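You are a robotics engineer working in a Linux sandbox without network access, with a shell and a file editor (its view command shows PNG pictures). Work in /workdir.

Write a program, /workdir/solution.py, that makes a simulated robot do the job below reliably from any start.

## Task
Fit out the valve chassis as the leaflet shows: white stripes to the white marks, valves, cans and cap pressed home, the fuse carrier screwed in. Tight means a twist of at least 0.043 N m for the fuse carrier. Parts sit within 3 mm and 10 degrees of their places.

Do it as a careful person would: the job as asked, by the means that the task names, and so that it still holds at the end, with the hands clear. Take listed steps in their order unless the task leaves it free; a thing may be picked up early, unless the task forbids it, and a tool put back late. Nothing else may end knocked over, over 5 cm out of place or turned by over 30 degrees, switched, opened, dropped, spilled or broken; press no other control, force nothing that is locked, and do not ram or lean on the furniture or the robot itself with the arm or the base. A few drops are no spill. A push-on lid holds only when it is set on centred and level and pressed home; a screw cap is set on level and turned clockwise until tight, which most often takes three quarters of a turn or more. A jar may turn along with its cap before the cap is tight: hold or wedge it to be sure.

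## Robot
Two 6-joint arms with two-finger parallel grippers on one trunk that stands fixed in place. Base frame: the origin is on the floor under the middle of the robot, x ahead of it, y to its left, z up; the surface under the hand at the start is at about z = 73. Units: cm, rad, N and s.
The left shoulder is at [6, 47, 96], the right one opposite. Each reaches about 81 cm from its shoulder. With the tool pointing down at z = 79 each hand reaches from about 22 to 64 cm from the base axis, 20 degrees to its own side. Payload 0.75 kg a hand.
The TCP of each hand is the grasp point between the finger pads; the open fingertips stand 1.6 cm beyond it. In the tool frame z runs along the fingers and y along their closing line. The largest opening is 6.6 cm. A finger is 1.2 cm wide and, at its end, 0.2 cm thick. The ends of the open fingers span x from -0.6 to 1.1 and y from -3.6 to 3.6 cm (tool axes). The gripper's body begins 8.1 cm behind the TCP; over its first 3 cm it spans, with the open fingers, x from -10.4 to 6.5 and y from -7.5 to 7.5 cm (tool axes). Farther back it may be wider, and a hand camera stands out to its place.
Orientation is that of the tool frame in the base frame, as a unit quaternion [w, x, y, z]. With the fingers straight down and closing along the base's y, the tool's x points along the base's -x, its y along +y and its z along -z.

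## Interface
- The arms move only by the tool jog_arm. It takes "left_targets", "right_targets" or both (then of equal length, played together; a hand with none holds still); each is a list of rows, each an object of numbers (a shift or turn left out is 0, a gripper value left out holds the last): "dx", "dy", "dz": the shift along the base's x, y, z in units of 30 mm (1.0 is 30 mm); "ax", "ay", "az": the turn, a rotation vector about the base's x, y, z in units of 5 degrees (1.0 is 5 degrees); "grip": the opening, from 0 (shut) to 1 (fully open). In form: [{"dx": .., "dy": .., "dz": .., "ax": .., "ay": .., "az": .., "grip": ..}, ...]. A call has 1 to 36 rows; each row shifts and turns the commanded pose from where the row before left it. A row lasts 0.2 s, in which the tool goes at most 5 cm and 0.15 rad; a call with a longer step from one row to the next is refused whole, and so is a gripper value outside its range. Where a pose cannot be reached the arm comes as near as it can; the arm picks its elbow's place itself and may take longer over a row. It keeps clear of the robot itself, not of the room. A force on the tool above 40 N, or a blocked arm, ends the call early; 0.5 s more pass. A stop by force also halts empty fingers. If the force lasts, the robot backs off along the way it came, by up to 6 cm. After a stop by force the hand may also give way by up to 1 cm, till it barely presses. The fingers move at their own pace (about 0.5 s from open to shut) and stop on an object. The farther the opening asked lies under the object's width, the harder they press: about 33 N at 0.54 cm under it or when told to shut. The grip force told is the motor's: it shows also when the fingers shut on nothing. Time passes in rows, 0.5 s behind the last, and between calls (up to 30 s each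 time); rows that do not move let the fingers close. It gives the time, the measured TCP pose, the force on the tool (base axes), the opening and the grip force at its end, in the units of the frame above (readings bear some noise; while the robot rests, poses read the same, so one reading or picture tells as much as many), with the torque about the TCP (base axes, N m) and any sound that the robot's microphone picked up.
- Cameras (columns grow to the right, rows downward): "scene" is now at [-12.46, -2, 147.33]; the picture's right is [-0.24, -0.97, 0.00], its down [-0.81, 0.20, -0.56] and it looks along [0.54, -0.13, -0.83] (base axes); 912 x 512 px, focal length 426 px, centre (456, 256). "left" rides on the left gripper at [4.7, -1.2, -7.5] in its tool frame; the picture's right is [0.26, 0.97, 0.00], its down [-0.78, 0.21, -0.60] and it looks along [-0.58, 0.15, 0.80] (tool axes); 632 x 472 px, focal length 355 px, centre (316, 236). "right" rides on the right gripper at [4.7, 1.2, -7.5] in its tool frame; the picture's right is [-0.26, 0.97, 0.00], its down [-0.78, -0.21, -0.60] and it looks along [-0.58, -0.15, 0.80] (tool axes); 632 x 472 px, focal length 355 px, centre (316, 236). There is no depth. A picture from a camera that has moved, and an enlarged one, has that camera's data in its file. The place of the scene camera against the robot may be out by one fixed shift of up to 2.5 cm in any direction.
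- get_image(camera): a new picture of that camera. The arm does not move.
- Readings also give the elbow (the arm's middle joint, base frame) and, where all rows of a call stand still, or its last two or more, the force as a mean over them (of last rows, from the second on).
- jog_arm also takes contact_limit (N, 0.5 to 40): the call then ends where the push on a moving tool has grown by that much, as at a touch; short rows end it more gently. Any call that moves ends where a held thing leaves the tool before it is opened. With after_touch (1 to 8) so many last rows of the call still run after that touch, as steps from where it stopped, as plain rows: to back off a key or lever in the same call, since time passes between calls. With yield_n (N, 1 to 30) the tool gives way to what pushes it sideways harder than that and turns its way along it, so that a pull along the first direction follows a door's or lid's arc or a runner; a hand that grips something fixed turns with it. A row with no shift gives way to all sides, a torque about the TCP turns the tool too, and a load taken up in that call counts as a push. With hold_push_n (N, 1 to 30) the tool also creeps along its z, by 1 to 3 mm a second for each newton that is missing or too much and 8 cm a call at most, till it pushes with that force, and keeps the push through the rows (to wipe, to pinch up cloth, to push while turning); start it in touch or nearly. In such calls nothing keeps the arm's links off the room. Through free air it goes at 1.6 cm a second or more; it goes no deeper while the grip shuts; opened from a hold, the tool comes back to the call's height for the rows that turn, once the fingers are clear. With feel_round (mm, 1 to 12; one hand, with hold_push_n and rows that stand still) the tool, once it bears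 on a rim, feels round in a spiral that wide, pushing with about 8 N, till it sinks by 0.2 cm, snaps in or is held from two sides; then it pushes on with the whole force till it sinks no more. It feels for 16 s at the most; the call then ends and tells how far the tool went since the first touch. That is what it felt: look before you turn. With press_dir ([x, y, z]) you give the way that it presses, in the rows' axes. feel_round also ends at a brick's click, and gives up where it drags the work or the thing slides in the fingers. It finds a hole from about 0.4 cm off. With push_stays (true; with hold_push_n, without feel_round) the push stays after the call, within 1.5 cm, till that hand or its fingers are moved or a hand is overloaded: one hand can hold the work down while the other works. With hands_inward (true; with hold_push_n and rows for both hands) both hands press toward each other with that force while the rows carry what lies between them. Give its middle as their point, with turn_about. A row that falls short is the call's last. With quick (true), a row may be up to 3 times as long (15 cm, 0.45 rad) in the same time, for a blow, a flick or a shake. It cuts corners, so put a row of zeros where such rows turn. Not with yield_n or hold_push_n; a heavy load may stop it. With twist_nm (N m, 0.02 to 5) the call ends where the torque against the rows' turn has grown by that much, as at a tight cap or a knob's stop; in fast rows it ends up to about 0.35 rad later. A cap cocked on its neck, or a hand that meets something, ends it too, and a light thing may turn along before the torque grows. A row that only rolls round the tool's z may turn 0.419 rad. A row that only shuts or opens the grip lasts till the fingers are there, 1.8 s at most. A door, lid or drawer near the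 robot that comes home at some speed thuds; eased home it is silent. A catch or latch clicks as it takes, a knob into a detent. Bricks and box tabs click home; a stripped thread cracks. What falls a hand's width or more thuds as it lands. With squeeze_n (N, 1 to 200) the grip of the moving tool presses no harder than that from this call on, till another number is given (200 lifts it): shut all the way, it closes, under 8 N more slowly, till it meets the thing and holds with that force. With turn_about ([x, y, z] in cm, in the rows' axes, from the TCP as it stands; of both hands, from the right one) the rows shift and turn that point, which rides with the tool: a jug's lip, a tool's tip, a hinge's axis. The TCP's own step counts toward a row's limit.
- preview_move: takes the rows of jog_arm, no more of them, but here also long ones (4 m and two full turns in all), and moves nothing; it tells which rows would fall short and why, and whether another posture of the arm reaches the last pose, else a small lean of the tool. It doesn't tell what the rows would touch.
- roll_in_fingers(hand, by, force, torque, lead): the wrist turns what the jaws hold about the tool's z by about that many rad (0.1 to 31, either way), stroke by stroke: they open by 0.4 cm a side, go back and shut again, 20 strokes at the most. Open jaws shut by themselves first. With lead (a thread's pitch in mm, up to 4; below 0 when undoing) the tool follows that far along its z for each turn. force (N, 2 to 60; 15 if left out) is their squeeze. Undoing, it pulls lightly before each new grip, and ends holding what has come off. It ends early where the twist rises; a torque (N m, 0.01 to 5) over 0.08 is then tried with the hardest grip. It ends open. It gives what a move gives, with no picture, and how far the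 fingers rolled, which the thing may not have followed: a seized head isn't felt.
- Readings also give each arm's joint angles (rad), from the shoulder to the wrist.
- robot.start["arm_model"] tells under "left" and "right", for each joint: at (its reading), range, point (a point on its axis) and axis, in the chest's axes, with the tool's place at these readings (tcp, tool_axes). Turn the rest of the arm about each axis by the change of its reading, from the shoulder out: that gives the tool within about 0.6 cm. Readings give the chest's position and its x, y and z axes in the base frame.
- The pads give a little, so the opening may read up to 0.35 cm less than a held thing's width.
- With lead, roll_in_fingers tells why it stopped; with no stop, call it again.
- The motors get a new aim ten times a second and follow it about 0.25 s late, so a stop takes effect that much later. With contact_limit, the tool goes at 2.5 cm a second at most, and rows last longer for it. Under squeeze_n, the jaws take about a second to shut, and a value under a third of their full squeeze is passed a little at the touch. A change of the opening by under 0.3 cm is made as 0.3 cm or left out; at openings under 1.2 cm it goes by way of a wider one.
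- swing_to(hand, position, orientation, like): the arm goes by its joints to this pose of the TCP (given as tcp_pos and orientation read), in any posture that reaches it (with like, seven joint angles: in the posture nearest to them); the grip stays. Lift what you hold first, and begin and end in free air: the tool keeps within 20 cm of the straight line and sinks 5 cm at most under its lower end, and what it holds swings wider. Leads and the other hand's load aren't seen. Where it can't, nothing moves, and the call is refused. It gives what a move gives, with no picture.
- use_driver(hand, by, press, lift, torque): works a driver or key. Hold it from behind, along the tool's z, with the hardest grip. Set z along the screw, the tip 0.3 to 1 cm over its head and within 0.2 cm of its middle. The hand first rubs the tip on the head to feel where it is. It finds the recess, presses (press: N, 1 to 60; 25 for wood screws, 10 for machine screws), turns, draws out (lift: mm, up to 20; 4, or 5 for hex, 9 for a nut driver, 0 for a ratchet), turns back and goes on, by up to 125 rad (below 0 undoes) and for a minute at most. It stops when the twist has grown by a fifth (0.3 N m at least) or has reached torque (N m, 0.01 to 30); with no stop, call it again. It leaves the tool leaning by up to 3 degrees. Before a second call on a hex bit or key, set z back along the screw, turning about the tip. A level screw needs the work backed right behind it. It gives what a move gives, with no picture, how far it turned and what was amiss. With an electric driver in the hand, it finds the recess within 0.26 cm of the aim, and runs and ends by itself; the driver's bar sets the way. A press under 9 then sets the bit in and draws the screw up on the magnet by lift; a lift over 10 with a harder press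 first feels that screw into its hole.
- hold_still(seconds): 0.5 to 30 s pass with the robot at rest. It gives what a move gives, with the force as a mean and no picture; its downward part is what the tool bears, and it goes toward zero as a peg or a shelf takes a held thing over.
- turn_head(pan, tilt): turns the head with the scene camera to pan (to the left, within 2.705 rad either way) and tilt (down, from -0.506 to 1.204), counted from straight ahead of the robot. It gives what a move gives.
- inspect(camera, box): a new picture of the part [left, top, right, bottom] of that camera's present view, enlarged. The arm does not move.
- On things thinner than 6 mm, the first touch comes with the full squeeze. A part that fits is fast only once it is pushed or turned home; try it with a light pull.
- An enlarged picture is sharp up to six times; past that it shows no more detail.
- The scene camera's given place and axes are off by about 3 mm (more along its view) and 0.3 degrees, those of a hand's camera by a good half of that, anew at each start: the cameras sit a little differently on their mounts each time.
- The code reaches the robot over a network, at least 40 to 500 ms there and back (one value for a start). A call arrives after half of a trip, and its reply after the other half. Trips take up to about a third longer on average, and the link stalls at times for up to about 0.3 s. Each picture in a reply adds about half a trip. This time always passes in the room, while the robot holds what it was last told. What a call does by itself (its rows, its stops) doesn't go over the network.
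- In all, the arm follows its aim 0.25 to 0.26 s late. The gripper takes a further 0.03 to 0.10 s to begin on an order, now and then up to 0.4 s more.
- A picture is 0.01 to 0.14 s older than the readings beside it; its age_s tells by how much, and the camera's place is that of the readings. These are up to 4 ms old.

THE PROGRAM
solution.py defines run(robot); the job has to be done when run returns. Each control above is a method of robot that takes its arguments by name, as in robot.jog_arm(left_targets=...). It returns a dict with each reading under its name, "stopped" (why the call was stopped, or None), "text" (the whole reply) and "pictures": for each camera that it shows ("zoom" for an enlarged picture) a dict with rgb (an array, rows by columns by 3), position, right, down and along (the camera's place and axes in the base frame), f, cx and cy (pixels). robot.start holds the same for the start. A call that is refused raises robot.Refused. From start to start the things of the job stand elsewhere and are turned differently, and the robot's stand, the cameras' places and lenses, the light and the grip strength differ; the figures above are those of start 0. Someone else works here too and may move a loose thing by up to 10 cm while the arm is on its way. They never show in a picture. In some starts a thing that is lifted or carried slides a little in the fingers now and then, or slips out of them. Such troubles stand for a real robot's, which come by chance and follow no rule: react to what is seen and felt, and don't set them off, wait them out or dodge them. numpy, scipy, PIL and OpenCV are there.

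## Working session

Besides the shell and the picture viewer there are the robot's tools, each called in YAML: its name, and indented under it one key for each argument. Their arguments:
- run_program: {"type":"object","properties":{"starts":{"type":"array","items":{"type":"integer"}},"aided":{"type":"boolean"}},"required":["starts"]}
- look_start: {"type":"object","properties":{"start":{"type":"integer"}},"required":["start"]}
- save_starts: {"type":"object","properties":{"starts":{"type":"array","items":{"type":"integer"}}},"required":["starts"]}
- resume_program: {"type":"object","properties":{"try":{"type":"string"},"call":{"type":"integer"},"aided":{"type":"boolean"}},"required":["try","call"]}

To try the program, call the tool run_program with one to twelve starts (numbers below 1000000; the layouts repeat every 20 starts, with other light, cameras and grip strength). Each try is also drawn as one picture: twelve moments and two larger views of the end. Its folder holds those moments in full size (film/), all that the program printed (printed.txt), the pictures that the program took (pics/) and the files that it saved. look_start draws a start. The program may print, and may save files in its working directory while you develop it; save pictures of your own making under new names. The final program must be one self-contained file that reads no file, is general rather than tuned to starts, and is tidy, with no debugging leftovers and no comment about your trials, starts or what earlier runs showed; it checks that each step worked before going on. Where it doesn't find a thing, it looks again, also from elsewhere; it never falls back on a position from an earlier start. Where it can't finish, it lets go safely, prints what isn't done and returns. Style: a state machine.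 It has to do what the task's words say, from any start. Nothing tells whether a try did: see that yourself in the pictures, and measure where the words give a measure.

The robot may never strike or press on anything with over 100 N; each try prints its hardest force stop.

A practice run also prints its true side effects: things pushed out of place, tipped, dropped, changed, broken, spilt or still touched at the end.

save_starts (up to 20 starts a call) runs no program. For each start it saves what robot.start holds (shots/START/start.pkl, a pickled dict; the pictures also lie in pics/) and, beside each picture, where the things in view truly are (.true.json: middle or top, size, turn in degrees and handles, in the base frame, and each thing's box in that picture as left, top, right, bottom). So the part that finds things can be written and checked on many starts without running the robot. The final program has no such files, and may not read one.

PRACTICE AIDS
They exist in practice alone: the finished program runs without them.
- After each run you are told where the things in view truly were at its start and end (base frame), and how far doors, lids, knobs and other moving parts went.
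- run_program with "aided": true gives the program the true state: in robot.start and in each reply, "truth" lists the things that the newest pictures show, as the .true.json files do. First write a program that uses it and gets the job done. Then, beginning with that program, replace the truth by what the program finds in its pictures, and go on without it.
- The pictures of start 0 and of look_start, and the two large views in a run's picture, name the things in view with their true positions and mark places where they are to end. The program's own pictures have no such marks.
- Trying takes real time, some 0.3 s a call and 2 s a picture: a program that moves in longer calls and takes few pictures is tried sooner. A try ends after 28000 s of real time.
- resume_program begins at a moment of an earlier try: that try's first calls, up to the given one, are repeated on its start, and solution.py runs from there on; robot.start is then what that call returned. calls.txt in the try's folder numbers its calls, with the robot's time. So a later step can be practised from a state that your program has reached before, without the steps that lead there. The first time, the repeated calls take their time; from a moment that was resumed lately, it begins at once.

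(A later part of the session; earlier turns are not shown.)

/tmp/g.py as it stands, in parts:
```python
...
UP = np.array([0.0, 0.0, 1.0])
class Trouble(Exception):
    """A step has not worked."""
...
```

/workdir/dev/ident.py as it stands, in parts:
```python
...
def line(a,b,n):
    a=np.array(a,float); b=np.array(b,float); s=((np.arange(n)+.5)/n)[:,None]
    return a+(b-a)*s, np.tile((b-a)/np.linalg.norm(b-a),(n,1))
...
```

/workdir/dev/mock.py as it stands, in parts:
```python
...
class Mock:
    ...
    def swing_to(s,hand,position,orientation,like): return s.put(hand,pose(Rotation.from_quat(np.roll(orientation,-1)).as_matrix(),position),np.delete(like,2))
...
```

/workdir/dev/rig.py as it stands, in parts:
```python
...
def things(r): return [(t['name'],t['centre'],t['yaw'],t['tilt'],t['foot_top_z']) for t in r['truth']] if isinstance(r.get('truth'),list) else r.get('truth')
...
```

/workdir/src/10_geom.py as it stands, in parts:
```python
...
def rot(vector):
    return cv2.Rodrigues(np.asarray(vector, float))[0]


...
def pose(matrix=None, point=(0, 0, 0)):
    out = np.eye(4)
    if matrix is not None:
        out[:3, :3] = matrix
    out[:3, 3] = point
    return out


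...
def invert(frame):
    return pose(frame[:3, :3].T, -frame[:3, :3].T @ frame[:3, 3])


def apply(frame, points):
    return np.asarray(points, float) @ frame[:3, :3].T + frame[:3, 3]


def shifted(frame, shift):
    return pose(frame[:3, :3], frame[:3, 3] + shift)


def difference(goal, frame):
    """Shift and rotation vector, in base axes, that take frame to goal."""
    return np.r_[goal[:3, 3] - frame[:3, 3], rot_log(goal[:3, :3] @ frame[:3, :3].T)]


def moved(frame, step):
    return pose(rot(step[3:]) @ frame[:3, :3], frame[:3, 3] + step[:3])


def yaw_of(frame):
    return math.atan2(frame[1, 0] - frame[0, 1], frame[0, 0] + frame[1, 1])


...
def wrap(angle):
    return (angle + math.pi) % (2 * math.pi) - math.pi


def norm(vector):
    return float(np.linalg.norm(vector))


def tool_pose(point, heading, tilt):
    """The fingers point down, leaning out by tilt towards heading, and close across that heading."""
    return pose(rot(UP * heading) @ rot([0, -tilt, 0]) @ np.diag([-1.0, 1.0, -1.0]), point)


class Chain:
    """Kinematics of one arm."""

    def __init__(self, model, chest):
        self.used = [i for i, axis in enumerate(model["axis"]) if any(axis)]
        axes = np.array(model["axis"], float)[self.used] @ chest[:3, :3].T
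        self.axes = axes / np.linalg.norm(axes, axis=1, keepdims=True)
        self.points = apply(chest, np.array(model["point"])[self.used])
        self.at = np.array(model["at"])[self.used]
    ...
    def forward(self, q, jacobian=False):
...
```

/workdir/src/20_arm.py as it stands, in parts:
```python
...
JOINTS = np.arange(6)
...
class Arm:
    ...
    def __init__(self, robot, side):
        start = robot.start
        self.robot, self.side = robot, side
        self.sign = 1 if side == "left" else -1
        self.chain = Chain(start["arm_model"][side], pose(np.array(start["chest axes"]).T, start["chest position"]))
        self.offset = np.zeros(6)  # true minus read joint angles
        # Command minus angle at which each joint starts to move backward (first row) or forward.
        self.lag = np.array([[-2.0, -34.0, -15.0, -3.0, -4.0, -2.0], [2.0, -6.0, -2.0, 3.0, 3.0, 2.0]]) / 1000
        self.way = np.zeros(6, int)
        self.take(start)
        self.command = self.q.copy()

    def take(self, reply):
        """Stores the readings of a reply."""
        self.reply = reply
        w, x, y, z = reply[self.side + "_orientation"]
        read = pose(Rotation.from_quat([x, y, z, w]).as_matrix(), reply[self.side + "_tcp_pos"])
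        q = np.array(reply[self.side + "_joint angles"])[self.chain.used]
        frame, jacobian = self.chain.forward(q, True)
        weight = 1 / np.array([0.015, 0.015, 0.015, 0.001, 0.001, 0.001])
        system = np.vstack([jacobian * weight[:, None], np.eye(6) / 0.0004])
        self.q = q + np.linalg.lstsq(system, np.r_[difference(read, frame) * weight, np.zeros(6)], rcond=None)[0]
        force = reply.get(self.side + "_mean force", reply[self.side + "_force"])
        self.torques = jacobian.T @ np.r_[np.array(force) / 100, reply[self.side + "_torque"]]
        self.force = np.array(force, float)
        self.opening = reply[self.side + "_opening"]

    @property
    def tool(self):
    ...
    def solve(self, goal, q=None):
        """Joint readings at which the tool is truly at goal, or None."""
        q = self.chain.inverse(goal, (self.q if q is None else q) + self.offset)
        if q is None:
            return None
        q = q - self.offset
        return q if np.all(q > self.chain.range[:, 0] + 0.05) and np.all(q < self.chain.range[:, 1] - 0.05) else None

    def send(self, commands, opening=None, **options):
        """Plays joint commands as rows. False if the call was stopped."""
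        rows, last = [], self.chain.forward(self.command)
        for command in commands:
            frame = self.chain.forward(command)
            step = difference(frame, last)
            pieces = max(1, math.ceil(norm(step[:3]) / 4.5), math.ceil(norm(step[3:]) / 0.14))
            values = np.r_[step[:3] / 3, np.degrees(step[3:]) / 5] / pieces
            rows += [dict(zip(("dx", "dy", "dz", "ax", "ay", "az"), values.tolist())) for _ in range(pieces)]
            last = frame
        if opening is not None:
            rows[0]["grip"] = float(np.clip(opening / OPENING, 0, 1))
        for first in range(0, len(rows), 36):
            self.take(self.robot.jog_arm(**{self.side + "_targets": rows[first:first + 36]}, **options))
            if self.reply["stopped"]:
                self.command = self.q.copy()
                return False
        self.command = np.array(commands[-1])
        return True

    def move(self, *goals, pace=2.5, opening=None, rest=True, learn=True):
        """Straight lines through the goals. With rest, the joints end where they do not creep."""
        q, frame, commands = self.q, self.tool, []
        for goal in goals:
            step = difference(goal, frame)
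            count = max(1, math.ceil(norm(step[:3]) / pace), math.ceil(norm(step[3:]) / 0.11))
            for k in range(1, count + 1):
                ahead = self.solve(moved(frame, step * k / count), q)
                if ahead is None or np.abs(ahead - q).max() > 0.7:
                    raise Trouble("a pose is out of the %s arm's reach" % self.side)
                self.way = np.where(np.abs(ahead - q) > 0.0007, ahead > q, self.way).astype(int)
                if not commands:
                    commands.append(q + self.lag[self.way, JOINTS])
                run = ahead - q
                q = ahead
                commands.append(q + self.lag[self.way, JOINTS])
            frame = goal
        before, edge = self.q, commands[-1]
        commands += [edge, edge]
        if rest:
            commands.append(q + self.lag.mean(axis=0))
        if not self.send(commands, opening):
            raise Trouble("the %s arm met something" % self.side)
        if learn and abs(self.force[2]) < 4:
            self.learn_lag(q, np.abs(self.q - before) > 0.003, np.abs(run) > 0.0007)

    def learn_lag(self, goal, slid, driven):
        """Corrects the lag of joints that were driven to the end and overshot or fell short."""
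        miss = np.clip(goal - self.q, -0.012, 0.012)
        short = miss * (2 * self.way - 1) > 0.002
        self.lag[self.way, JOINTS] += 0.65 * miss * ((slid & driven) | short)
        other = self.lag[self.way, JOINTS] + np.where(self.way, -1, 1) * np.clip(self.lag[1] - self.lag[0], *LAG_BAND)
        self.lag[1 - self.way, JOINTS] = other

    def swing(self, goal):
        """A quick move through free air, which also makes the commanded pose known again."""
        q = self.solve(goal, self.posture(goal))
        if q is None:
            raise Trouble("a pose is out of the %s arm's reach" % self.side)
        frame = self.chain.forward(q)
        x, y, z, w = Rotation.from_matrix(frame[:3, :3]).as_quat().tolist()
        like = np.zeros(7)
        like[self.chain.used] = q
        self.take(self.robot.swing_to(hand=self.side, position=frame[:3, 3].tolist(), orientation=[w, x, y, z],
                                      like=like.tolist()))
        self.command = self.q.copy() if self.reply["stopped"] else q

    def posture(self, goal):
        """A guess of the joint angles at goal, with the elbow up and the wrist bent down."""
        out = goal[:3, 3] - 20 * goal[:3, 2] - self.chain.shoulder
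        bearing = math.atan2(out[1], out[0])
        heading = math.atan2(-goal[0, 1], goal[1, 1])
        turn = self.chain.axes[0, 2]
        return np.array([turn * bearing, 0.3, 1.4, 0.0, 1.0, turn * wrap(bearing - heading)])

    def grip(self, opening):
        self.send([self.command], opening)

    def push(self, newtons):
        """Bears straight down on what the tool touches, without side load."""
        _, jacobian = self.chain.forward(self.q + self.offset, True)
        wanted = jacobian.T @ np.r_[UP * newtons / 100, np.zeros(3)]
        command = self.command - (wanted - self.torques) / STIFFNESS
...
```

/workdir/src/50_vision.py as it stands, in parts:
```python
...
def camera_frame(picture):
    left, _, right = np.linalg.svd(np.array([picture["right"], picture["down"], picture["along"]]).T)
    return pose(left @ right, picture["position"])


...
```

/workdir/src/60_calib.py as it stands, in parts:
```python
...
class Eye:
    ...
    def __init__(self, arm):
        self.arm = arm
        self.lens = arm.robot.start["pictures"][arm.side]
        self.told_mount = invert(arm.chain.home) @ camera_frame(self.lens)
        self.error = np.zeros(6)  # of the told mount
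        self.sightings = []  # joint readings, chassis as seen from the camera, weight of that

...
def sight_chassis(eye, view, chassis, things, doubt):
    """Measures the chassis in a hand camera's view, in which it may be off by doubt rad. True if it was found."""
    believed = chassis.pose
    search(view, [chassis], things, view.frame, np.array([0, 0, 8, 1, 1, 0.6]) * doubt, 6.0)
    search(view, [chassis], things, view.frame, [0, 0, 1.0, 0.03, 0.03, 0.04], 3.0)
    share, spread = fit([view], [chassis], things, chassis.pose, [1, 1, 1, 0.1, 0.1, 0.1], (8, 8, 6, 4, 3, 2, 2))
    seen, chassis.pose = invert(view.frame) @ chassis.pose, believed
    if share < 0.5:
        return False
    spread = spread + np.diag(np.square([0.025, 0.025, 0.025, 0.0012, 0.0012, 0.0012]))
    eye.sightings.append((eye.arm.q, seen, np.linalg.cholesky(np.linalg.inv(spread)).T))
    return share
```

View /workdir/view/a.png

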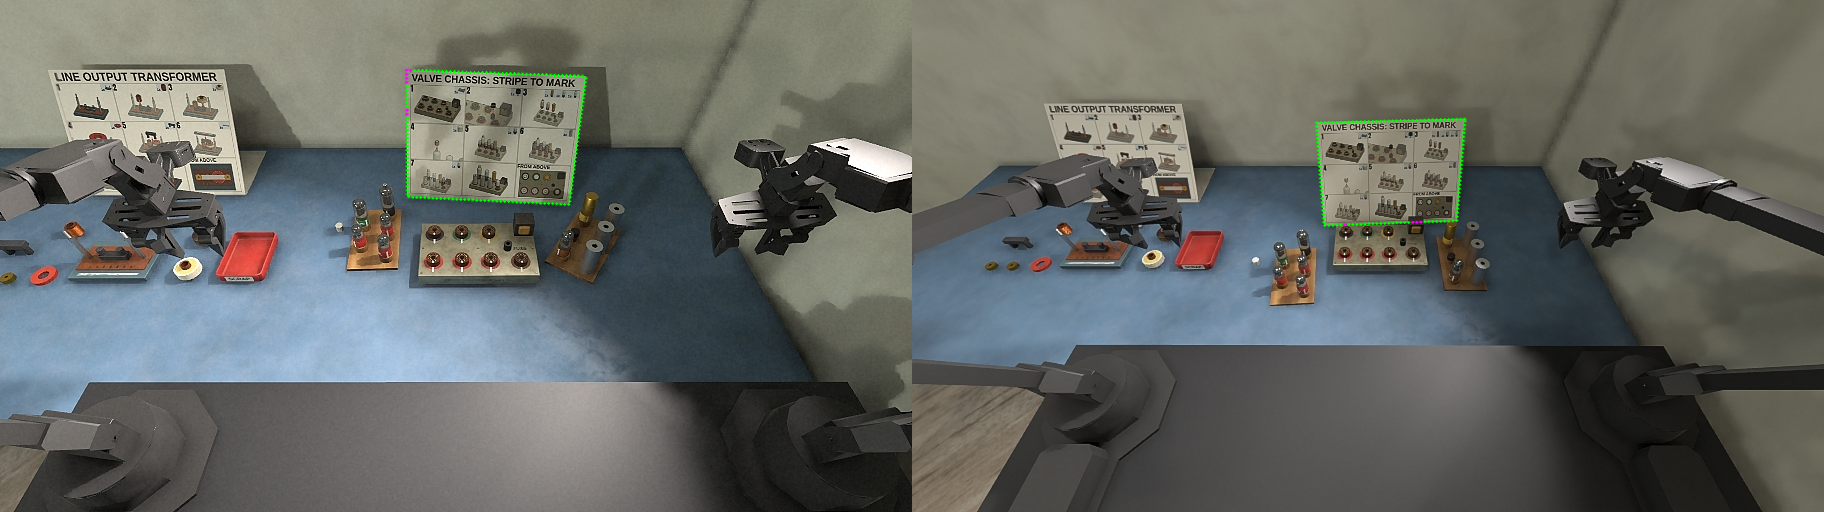

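```bash
cd /workdir/src; git init -q /workdir 2>/dev/null; cat > 25_shapes.py <<'E'
# ---------------------------------------------------------------- the things of the job

COLOURS = {
    "table": (62, 84, 110), "plate": (134, 129, 105), "apron": (70, 76, 70), "iron": (44, 39, 33),
    "socket": (66, 46, 36), "hole": (30, 28, 26), "white": (205, 203, 198), "wood": (130, 92, 58),
    "wood side": (80, 54, 30), "red": (130, 45, 45), "green": (40, 92, 62), "black": (34, 34, 35),
    "brown": (88, 54, 38), "yellow": (135, 108, 46), "gold": (80, 60, 18), "glass": (66, 68, 70),
    "steel": (70, 70, 76), "lid": (118, 118, 114), "cap side": (140, 145, 146),
}

TABLE = 73.0
PLATE = 3.42  # the chassis plate above the table; the chassis frame lies in that plate
RED_SOCKETS = [(-4.007, 9.867), (-4.007, 3.615), (-4.007, -2.634)]
SOCKETS = {"brown": (-4.007, -9.285), "black": (4.258, 9.867), "green": (4.258, 3.615), "yellow": (4.258, -2.634)}
HOLDER = (-0.184, -6.668)
BAND = (1.45, 3.39, 1.43)  # bottom, top and radius of a plug-in part's striped base


def lathe(colour, *profile, at=(0, 0)):
    """A convex solid of revolution from (z, radius) pairs."""
    angles = np.arange(32) * math.pi / 16
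    return colour, np.array([(at[0] + r * math.cos(a), at[1] + r * math.sin(a), z) for z, r in profile for a in angles])


def block(colour, xs, ys, zs):
    return colour, np.array([(x, y, z) for x in xs for y in ys for z in zs], float)


def base(colour):
    return lathe(colour, (BAND[0], BAND[2]), (BAND[1], BAND[2]))


def bulb(radius, top, dome):
    arc = [(top - dome + dome * math.sin(a), radius * math.cos(a)) for a in np.linspace(0, 1.45, 6)]
    return lathe("glass", (BAND[1], min(radius + 0.05, 1.3)), (BAND[1] + 0.9, radius), *arc)


def chassis_solids():
    sides = (-7.78, 7.75), (-13.03, 13.02)
    solids = [block("apron", *sides, (-3.05, 0)), block("plate", *sides, (0,))]
    for colour, at in [("red", at) for at in RED_SOCKETS] + list(SOCKETS.items()):
        solids += [lathe(colour, (0, 2.15), at=at),
                   block("white", (at[0] - 2.82, at[0] - 1.5), (at[1] - 0.18, at[1] + 0.18), (0,)),
                   lathe("socket", (0, 1.514), (1.45, 1.514), at=at),
                   lathe("hole", (1.45, 0.446), at=at)]
    return solids + [lathe("black", (0, 0.89), (1.81, 0.89), at=HOLDER),
                     block("iron", (3.69, 7.22), (-12.78, -8.51), (0, 3.98))]


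def stand_solids(places):
    sides = (-9.5, 9.5), (-5.7, 5.7)
    solids = [block("wood side", *sides, (0, 0.79)), block("wood", *sides, (0.79,))]
    for name, x, y, _ in places:
        radius = KINDS[name].cup
        if radius:
            solids += [lathe("wood side", (0.79, radius), (2.4, radius), at=(x, y)),
                       lathe("wood", (2.4, radius), at=(x, y))]
    return solids


@dataclass(frozen=True)
class Kind:
    """One sort of part. Its frame has the foot at the origin and the stripe, if any, towards -x."""
    side: str  # the arm that fits it
    solids: list
    width: float  # between the jaws
    grips: tuple  # heights of the TCP above the foot, the best first
    tilts: tuple = (25, 30, 35, 40)  # of the tool, in degrees
    keyed: bool = True
    cup: float = 1.55  # outer radius of its cup on the stand
    seat: float = 0.11  # its foot above the plate when it is home
    entry: float = 1.35  # its way from the first touch to home
    hold: float = 30.0  # newtons of push that the grip passes on
    press_opening: float = 0.8  # of the fingertips when they press on its top
    press_below: float = 0.1  # how far under the top they then bear


KINDS = {
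    "fuse carrier": Kind("right", [lathe("black", (1.55, 1.09), (2.9, 1.09))], 2.05, (3.3,), (0, 3, 6),
                         keyed=False, cup=0.88, seat=0.62, entry=1.2),
    "capacitor": Kind("right", [base("yellow"), lathe("gold", (BAND[1], 1.42), (8.33, 1.42), (8.56, 1.31)),
                                lathe("yellow", (8.56, 1.31))], 2.74, (5.8, 6.6), press_opening=0.0, press_below=0.0),
    "green valve": Kind("left", [base("green"), bulb(1.485, 8.74, 1.23)], 2.75, (5.8, 6.6)),
    "black valve": Kind("left", [base("black"), bulb(1.61, 9.5, 1.2), lathe("lid", (9.5, 0.45), (10.47, 0.45))],
                        3.0, (5.8, 6.6), press_opening=1.4, press_below=1.1),
    "red valve": Kind("left", [base("red"), bulb(1.24, 7.12, 1.08)], 2.44, (5.4, 6.0)),
    "brown valve": Kind("right", [base("brown"), bulb(1.25, 8.1, 1.08)], 2.44, (5.6, 6.3, 7.0)),
    "white cap": Kind("left", [lathe("cap side", (0, 0.9), (1.42, 0.9), (1.7, 0.72)), lathe("white", (1.7, 0.72))],
                      1.64, (2.2,), (15, 20, 25, 30), keyed=False, cup=0.0, seat=9.82, entry=0.8, hold=18.0,
                      press_opening=0.0, press_below=0.0),
    "can": Kind("right", [lathe("steel", (0, 1.7), (7.8, 1.7)), lathe("lid", (7.8, 1.7)), lathe("hole", (7.8, 0.57))],
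                3.32, (6.0, 6.7, 7.4), keyed=False, cup=0.0, seat=0.0, entry=7.2, hold=15.0,
                press_opening=2.0, press_below=0.0),
}

# What stands on the two stands: name, and the foot's place in the stand's frame.
STANDS = {
    "left": [("red valve", -6.5, -3, 1), ("red valve", -3.3, 3, 1), ("red valve", 0, -3, 1),
             ("green valve", 3.3, 3, 1), ("black valve", 6.5, -3, 1)],
    "right": [("brown valve", -6.5, 3, 1), ("fuse carrier", 0, 3, 0.9), ("capacitor", 6.5, 3, 1),
              ("can", -6.7, -3, 0.8), ("can", 0, -3, 0.8), ("can", 6.7, -3, 0.8)],
}

# The leaflet's steps: what goes where on the chassis.
STEPS = ([("fuse carrier", HOLDER), ("capacitor", SOCKETS["yellow"]), ("green valve", SOCKETS["green"]),
          ("black valve", SOCKETS["black"]), ("white cap", SOCKETS["black"])]
         + [("red valve", at) for at in RED_SOCKETS[::-1]] + [("can", at) for at in RED_SOCKETS]
         + [("brown valve", SOCKETS["brown"])])


@dataclass(eq=False)
class Thing:
    """Convex solids, listed from the bottom up, and the pose at which they are believed to be."""
    name: str
    solids: list
    pose: np.ndarray = field(default_factory=lambda: np.eye(4))
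    carrier: bool = False  # other things stand on it or in front of it
    support: "Thing" = None  # the stand or chassis that it is on
    spin_known: bool = False

    @property
    def kind(self):
        return KINDS[self.name]

    @property
    def height(self):
        return max(points[:, 2].max() for _, points in self.solids)

    @property
    def place(self):
        return self.pose[:3, 3]


E
rm 40_shapes.py
cat > 30_plan.py <<'E'
# ---------------------------------------------------------------- room for the gripper

STANDOFF = 8.0  # the hand looks at a part from this far before it takes it
PICK_GAP, RELEASE_GAP = 1.5, 1.0  # by how much the jaws are wider than the part


def gripper_points(opening):
    """Points on the outside of the fingers, the body and the cameras, in the tool frame."""
    points = []
    for z in np.linspace(1.6, -7.4, 13):
        back = np.interp(-z, [-1.6, 4.6, 7.4], [-0.4, -3.1, -2.3])
        front = np.interp(-z, [-1.6, 4.0, 7.4], [1.0, 2.9, 2.0])
        thick = np.interp(-z, [-1.6, 3.0, 5.0], [0.25, 2.4, 2.7])
        for x in np.linspace(back, front, 4):
            points += [(x, side * (opening / 2 + y), z) for side in (-1, 1) for y in (0, thick / 2, thick)]
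    points += [(x, y, -7.5) for x in (-3.2, 0, 2.2) for y in np.linspace(-7.5, 7.5, 13)]
    for x, z in ((3.0, -7.6), (4.0, -7.6), (5.5, -6.9), (6.5, -8.1), (-6, -8.8), (-8, -8.8), (-10.4, -8.8)):
        points += [(x, y, z) for y in np.linspace(-2.4, 2.4, 5)]
    return np.array(points)


def finger_hulls(opening):
    """Two convex solids, in the tool frame, that hold all that the fingers hide from the hand's camera."""
    sections = (-0.6, 0.5, 1.75), (1.2, 0.5, 1.75), (3.0, 5.0, -4.0), (-3.0, 7.0, -4.0), (2.5, 9.0, -7.0)
    half = np.array([(x, opening / 2 + y, z) for x, thick, z in sections for y in (-0.15, thick)])
    return [half * [1, side, 1] for side in (-1, 1)]


def skin(part):
    """Points on the outside of a part, in its own frame."""
    radius = max(np.hypot(*points[:, :2].T).max() for _, points in part.solids)
    return lathe("", *[(z, radius) for z in np.linspace(0, part.height, 7)])[1][::4]


class Obstacles:
    """The things as boxes and cylinders, without the round ones that stand on the axis of spared."""

    def __init__(self, things, spared=None):
        frames, halves, radii = [], [], []
        for thing in things:
            for _, points in thing.solids:
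                low, high = points.min(axis=0), points.max(axis=0)
                frame, half = thing.pose @ pose(point=(low + high) / 2), (high - low) / 2
                radius = half[0] if len(points) > 8 else 0.0
                on_axis = spared is not None and norm(apply(invert(spared), frame[:3, 3])[:2]) < 0.8
                if half[2] > 0 and not (radius and on_axis):
                    frames.append(invert(frame))
                    halves.append(half - [radius, radius, 0])
                    radii.append(radius)
        self.frames, self.halves, self.radii = np.array(frames), np.array(halves), np.array(radii)

    def clearance(self, points, tools):
        """Least distance of points that ride with the tool, over the given poses of it."""
        least = math.inf
        for tool in tools:
            frames = self.frames @ tool
            out = np.abs(points @ frames[:, :3, :3].transpose(0, 2, 1) + frames[:, None, :3, 3]) - self.halves[:, None]
            side = np.hypot(np.maximum(out[..., 0], 0), np.maximum(out[..., 1], 0)) - self.radii[:, None]
            distance = np.hypot(np.maximum(side, 0), np.maximum(out[..., 2], 0))
            least = min(least, (distance + np.minimum(np.maximum(side, out[..., 2]), 0)).min())
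        return float(least)


def spare_reach(arm, tool):
    """By how much the wrist stays inside the arm's stretched length."""
    return 60.6 - norm(tool[:3, 3] - 20 * tool[:3, 2] - arm.chain.shoulder)


def bearing(arm, point):
    out = point - arm.chain.shoulder
    return math.atan2(out[1], out[0])


def within_reach(arm, tool, spare=0.8):
    """The pose, if need be with the tool leaning about the TCP so that the wrist comes nearer to the shoulder."""
    lean = rot(rot(UP * bearing(arm, tool[:3, 3])) @ [0, -0.02, 0])
    for _ in range(30):
        if spare_reach(arm, tool) >= spare:
            break
        tool = pose(lean @ tool[:3, :3], tool[:3, 3])
    return tool


def backed_off(tool, distance):
    return shifted(tool, -tool[:3, 2] * distance)


def raised(frame, height):
    return shifted(frame, UP * height)


def route(arm, goal, things, load=None, margin=1.5):
    """Joint angles on a way to goal that rises no higher than it must to clear the things."""
    room, start = Obstacles(things), arm.tool
    points = gripper_points(arm.opening)
    if load is not None:
        points = np.vstack([points, load])
    for level in np.arange(min(start[2, 3], goal[2, 3]), 112.0, 1.5):
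        first, last = (within_reach(arm, raised(end, max(0.0, level - end[2, 3])), min(1.0, spare_reach(arm, end)))
                       for end in (start, goal))
        if room.clearance(points, [first, last]) < margin:
            continue
        rise = arm.line(arm.q, first)
        across = arm.sweep(rise[-1], arm.joints_at(last))
        if room.clearance(points, [arm.chain.forward(q + arm.offset) for q in across]) >= margin:
            return rise + across + arm.line(across[-1], goal)
    raise Trouble("the %s arm finds no free way" % arm.side)


@dataclass
class Grasp:
    cost: float
    pick: np.ndarray  # poses of the tool
    place: np.ndarray


def pose_cost(arm, tools, opening, room):
    """What speaks against the tool passing through these poses: little room, and a stretched arm."""
    spare = min(spare_reach(arm, tool) for tool in tools)
    if spare < 0.15:
        return math.inf
    tight = max(0.0, 1.1 - room.clearance(gripper_points(opening), tools))
    return 2 * tight + 6 * tight ** 2 + 0.25 * max(0.0, 2.5 - spare) ** 2


def plan_grasp(arm, part, seat, things, heading=None):
    """The best way to take an upright part and set it on its seat. With heading, the hand picks from about there."""
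    kind = part.kind
    others = [thing for thing in things if thing is not part]
    at_pick, at_seat = Obstacles(others, part.pose), Obstacles(others, seat)
    swings = np.radians(np.arange(-80, 81, 8))
    options = []
    for rank, grip in enumerate(kind.grips):
        for tilt in np.radians(kind.tilts):
            def pick(towards):
                tool = tool_pose(part.place + UP * grip, towards, tilt)
                tools = [tool, backed_off(tool, 2.5), within_reach(arm, backed_off(tool, STANDOFF))]
                cost = pose_cost(arm, tools, kind.width + PICK_GAP, at_pick)
                cost += 0.3 * wrap(towards - bearing(arm, part.place)) ** 2
                return cost + (0 if heading is None else 3 * wrap(towards - heading) ** 2), tool

            def place(swing):
                towards = bearing(arm, seat[:3, 3]) + swing
                tool = tool_pose(seat[:3, 3] + UP * grip, towards, tilt)
                cost = pose_cost(arm, [tool, raised(tool, kind.entry + 1)], kind.width + RELEASE_GAP, at_seat)
                hidden = kind.keyed * max(0.0, abs(wrap(towards - yaw_of(seat))) - 0.95)
                return cost + 1.5 * swing ** 2 + 30 * hidden ** 2, tool

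            places = [option for option in map(place, swings) if option[0] < 20]
            if kind.keyed and heading is None:
                turn = yaw_of(part.pose) - yaw_of(seat)
                pairs = [(pick(heading_of(option[1]) + turn), option) for option in places]
            else:
                picks = [pick(bearing(arm, part.place) + swing) for swing in swings * 1.25]
                pairs = [(first, second) for first in picks for second in places]
            options += [Grasp(first[0] + second[0] + 0.3 * rank + 2 * tilt, first[1], second[1]) for first, second in pairs]
    for grasp in sorted(options, key=lambda option: option.cost)[:40]:
        if grasp.cost < 12 and all(arm.reaches(tool) for tool in (grasp.pick, grasp.place)):
            return grasp
    raise Trouble("there is no room to take the %s to its place" % part.name)


E
python3 - <<'E'
s=open('10_geom.py').read()
s=s.replace('''class Chain:''','''def heading_of(tool):
    return math.atan2(-tool[0, 1], tool[1, 1])


class Chain:''')
open('10_geom.py','w').write(s)
s=open('20_arm.py').read()
a=s.index('    def move(self'); b=s.index('    def learn_lag')
s=s[:a]+'''    def line(self, q, goal, pace=2.5):
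        """Joint angles along the straight line from q to the tool pose goal."""
        frame, path = self.chain.forward(q + self.offset), [q]
        step = difference(goal, frame)
        count = max(1, math.ceil(norm(step[:3]) / pace), math.ceil(norm(step[3:]) / 0.11))
        for k in range(1, count + 1):
            ahead = self.solve(moved(frame, step * k / count), path[-1])
            if ahead is None or np.abs(ahead - path[-1]).max() > 0.7:
                raise Trouble("a pose is out of the %s arm's reach" % self.side)
            path.append(ahead)
        return path[1:]

    def sweep(self, q, end):
        """Joint angles on the direct way from q to end."""
        step = difference(self.chain.forward(end), self.chain.forward(q))
        count = max(1, math.ceil(norm(step[:3]) / 2.8), math.ceil(norm(step[3:]) / 0.11))
        return list(np.linspace(q, end, count + 1)[1:])

    def follow(self, path, opening=None, rest=True):
        """Drives the joints along a path. With rest, they end where they do not creep."""
        before, commands = self.q, []
        for q, ahead in zip([before] + path, path):
            self.way = np.where(np.abs(ahead - q) > 0.0007, ahead > q, self.way).astype(int)
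            if not commands:
                commands.append(q + self.lag[self.way, JOINTS])
            commands.append(ahead + self.lag[self.way, JOINTS])
        commands += commands[-1:] * 2
        if rest:
            commands.append(path[-1] + self.lag.mean(axis=0))
        if not self.send(commands, opening):
            raise Trouble("the %s arm was stopped: %s" % (self.side, self.reply["stopped"]))
        if abs(self.force[2]) < 4:
            self.learn_lag(path[-1], np.abs(self.q - before) > 0.003, np.abs(ahead - q) > 0.0007)

    def move(self, goal, pace=2.5, opening=None, rest=True):
        self.follow(self.line(self.q, goal, pace), opening, rest)

    def settle(self, goal, tolerance=0.07):
        """A short move, repeated until the tool is not beside goal."""
        for _ in range(4):
            self.move(goal, pace=0.6)
            error = difference(goal, self.tool)
            if norm(error[:2]) < tolerance and abs(error[2]) < 0.2:
                break

'''+s[b:]
a=s.index('    def swing(self'); b=s.index('    def grip(')
s=s[:a]+'''    def swing(self, goal):
        """A quick move through free air, which also makes the commanded pose known again."""
        q = self.joints_at(goal)
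        frame = self.chain.forward(q)
        x, y, z, w = Rotation.from_matrix(frame[:3, :3]).as_quat().tolist()
        like = np.zeros(7)
        like[self.chain.used] = q
        self.take(self.robot.swing_to(hand=self.side, position=frame[:3, 3].tolist(), orientation=[w, x, y, z],
                                      like=like.tolist()))
        self.command = self.q.copy() if self.reply["stopped"] else q

    def joints_at(self, goal):
        """Joint readings at goal, with the elbow up and the wrist bent down."""
        out = goal[:3, 3] - 20 * goal[:3, 2] - self.chain.shoulder
        towards, turn = math.atan2(out[1], out[0]), self.chain.axes[0, 2]
        q = self.solve(goal, np.array([turn * towards, 0.3, 1.4, 0.0, 1.0, turn * wrap(towards - heading_of(goal))]))
        if q is None or q[4] < 0.2:
            raise Trouble("a pose is out of the %s arm's reach" % self.side)
        return q

    def reaches(self, goal):
        try:
            self.joints_at(goal)
        except Trouble:
            return False
        return True

'''+s[b:]
s=s.replace('''        self.opening = reply[self.side + "_opening"]
''','''        self.opening = reply[self.side + "_opening"]
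        self.snapped |= any(line.startswith("heard") and "snap" in line for line in reply["text"].splitlines())
''').replace('''        self.take(start)
''','''        self.snapped = False  # a snap was heard since this was last cleared
        self.take(start)
''')
s=s.replace('''    def grip(self, opening):
        self.send([self.command], opening)
''','''    def grip(self, opening, **options):
        """Sets the jaws and waits till they are there."""
        self.send([self.command], opening, **options)
''')
open('20_arm.py','w').write(s)
s=open('60_calib.py').read()
s=s.replace("    return share\n","    return True\n").replace('''        self.lens = arm.robot.start["pictures"][arm.side]
        self.told_mount = invert(arm.chain.home) @ camera_frame(self.lens)''','''        self.told_mount = invert(arm.chain.home) @ camera_frame(arm.robot.start["pictures"][arm.side])''')
open('60_calib.py','w').write(s)
E
grep -h -i heard /workdir/runs/013_start0/log.txt | grep -o "'heard[^]]*" | sort | uniq -c; grep -A8 '^back' /workdir/runs/014_start0/log.txt | grep '/' | cut -c1-420 | sed -E 's/\["right joints[^]]*\][^]]*\]//g' | head -12 | cut -c1-330
```

```text
      3 'heard: snap'
30/-0.04/8/8 21/-0.00/7/9 13/-0.01/6/8 4/-0.01/10/8 -5/-0.02/10/8 -14/0.01/8/8 -23/-0.05/8/8 -32/-0.02/6/8 -40/-0.02/9/8 -49/-0.01/4/9 -58/-0.02/6/8 -67/-0.02/2/8 -75/-0.03/11/8 -84/-0.02/5/8 -93/0.03/2/8 -101/-0.04/6/8
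-114/-0.02/5/8 -123/0.03/5/9 -131/-0.02/6/9 -140/-0.04/5/8 -149/-0.04/8/8 -157/0.00/6/8 -166/-0.05/4/8 -175/-0.01/4/8 177/-0.00/11/8 168/-0.04/8/8 160/-0.01/9/8 151/-0.03/9/8 142/-0.01/11/8 134/-0.03/12/8 125/-0.06/11/9 116/-0.01/5/8
107/0.02/8/8 99/-0.04/8/8 90/0.01/6/7 82/-0.04/7/8 73/-0.01/5/8 65/0.02/10/8 56/-0.03/5/7 48/-0.04/10/9 39/0.00/4/9 31/-0.01/8/9 23/0.02/6/9 14/0.01/10/9 6/-0.01/8/9 -2/-0.01/11/9 -11/0.00/11/9 -20/0.02/6/9
-29/0.01/10/8 -38/0.02/12/9 -46/-0.02/14/8 -55/-0.02/10/8 -64/-0.04/12/8 -72/-0.03/12/8 -81/-0.03/7/8 -90/-0.04/10/9 -98/0.02/13/9 -107/-0.05/10/8 -115/-0.03/9/8 -124/-0.09/13/9 -133/-0.03/9/8 -141/-0.02/11/9 -150/0.01/14/8 -158/0.01/16/8
-170/-0.02/6/9 -179/-0.07/10/9 173/0.00/8/9 164/0.03/8/8 155/-0.03/9/8 147/-0.04/9/8 138/-0.03/9/9 130/-0.04/9/8 121/0.02/7/9 113/-0.01/9/9 105/-0.02/12/8 96/-0.01/12/9 87/-0.00/5/8 79/-0.01/10/8 70/-0.00/8/8 62/-0.02/15/9
55/-0.03/15/9 46/-0.06/18/9 39/-0.16/23/9 39/-0.18/33/9 39/-0.18/27/10 39/-0.11/20/9 39/-0.19/25/8 39/-0.21/25/10 39/-0.14/26/9 39/-0.17/29/9 39/-0.14/28/9 39/-0.18/26/10 39/-0.07/17/9 39/-0.15/26/9 39/-0.22/34/10 39/-0.13/18/9
39/-0.43/57/33 39/-0.33/38/33 39/-0.31/43/33 39/-0.58/69/32 39/-0.35/50/32 39/-0.27/37/32 39/-0.48/56/33 39/-0.42/55/33 39/-0.31/42/33 39/-0.31/42/33 39/-0.55/67/33 39/-0.38/51/33 39/-0.25/30/33 39/-0.46/59/33 39/-0.40/54/32 39/-0.25/40/33
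```

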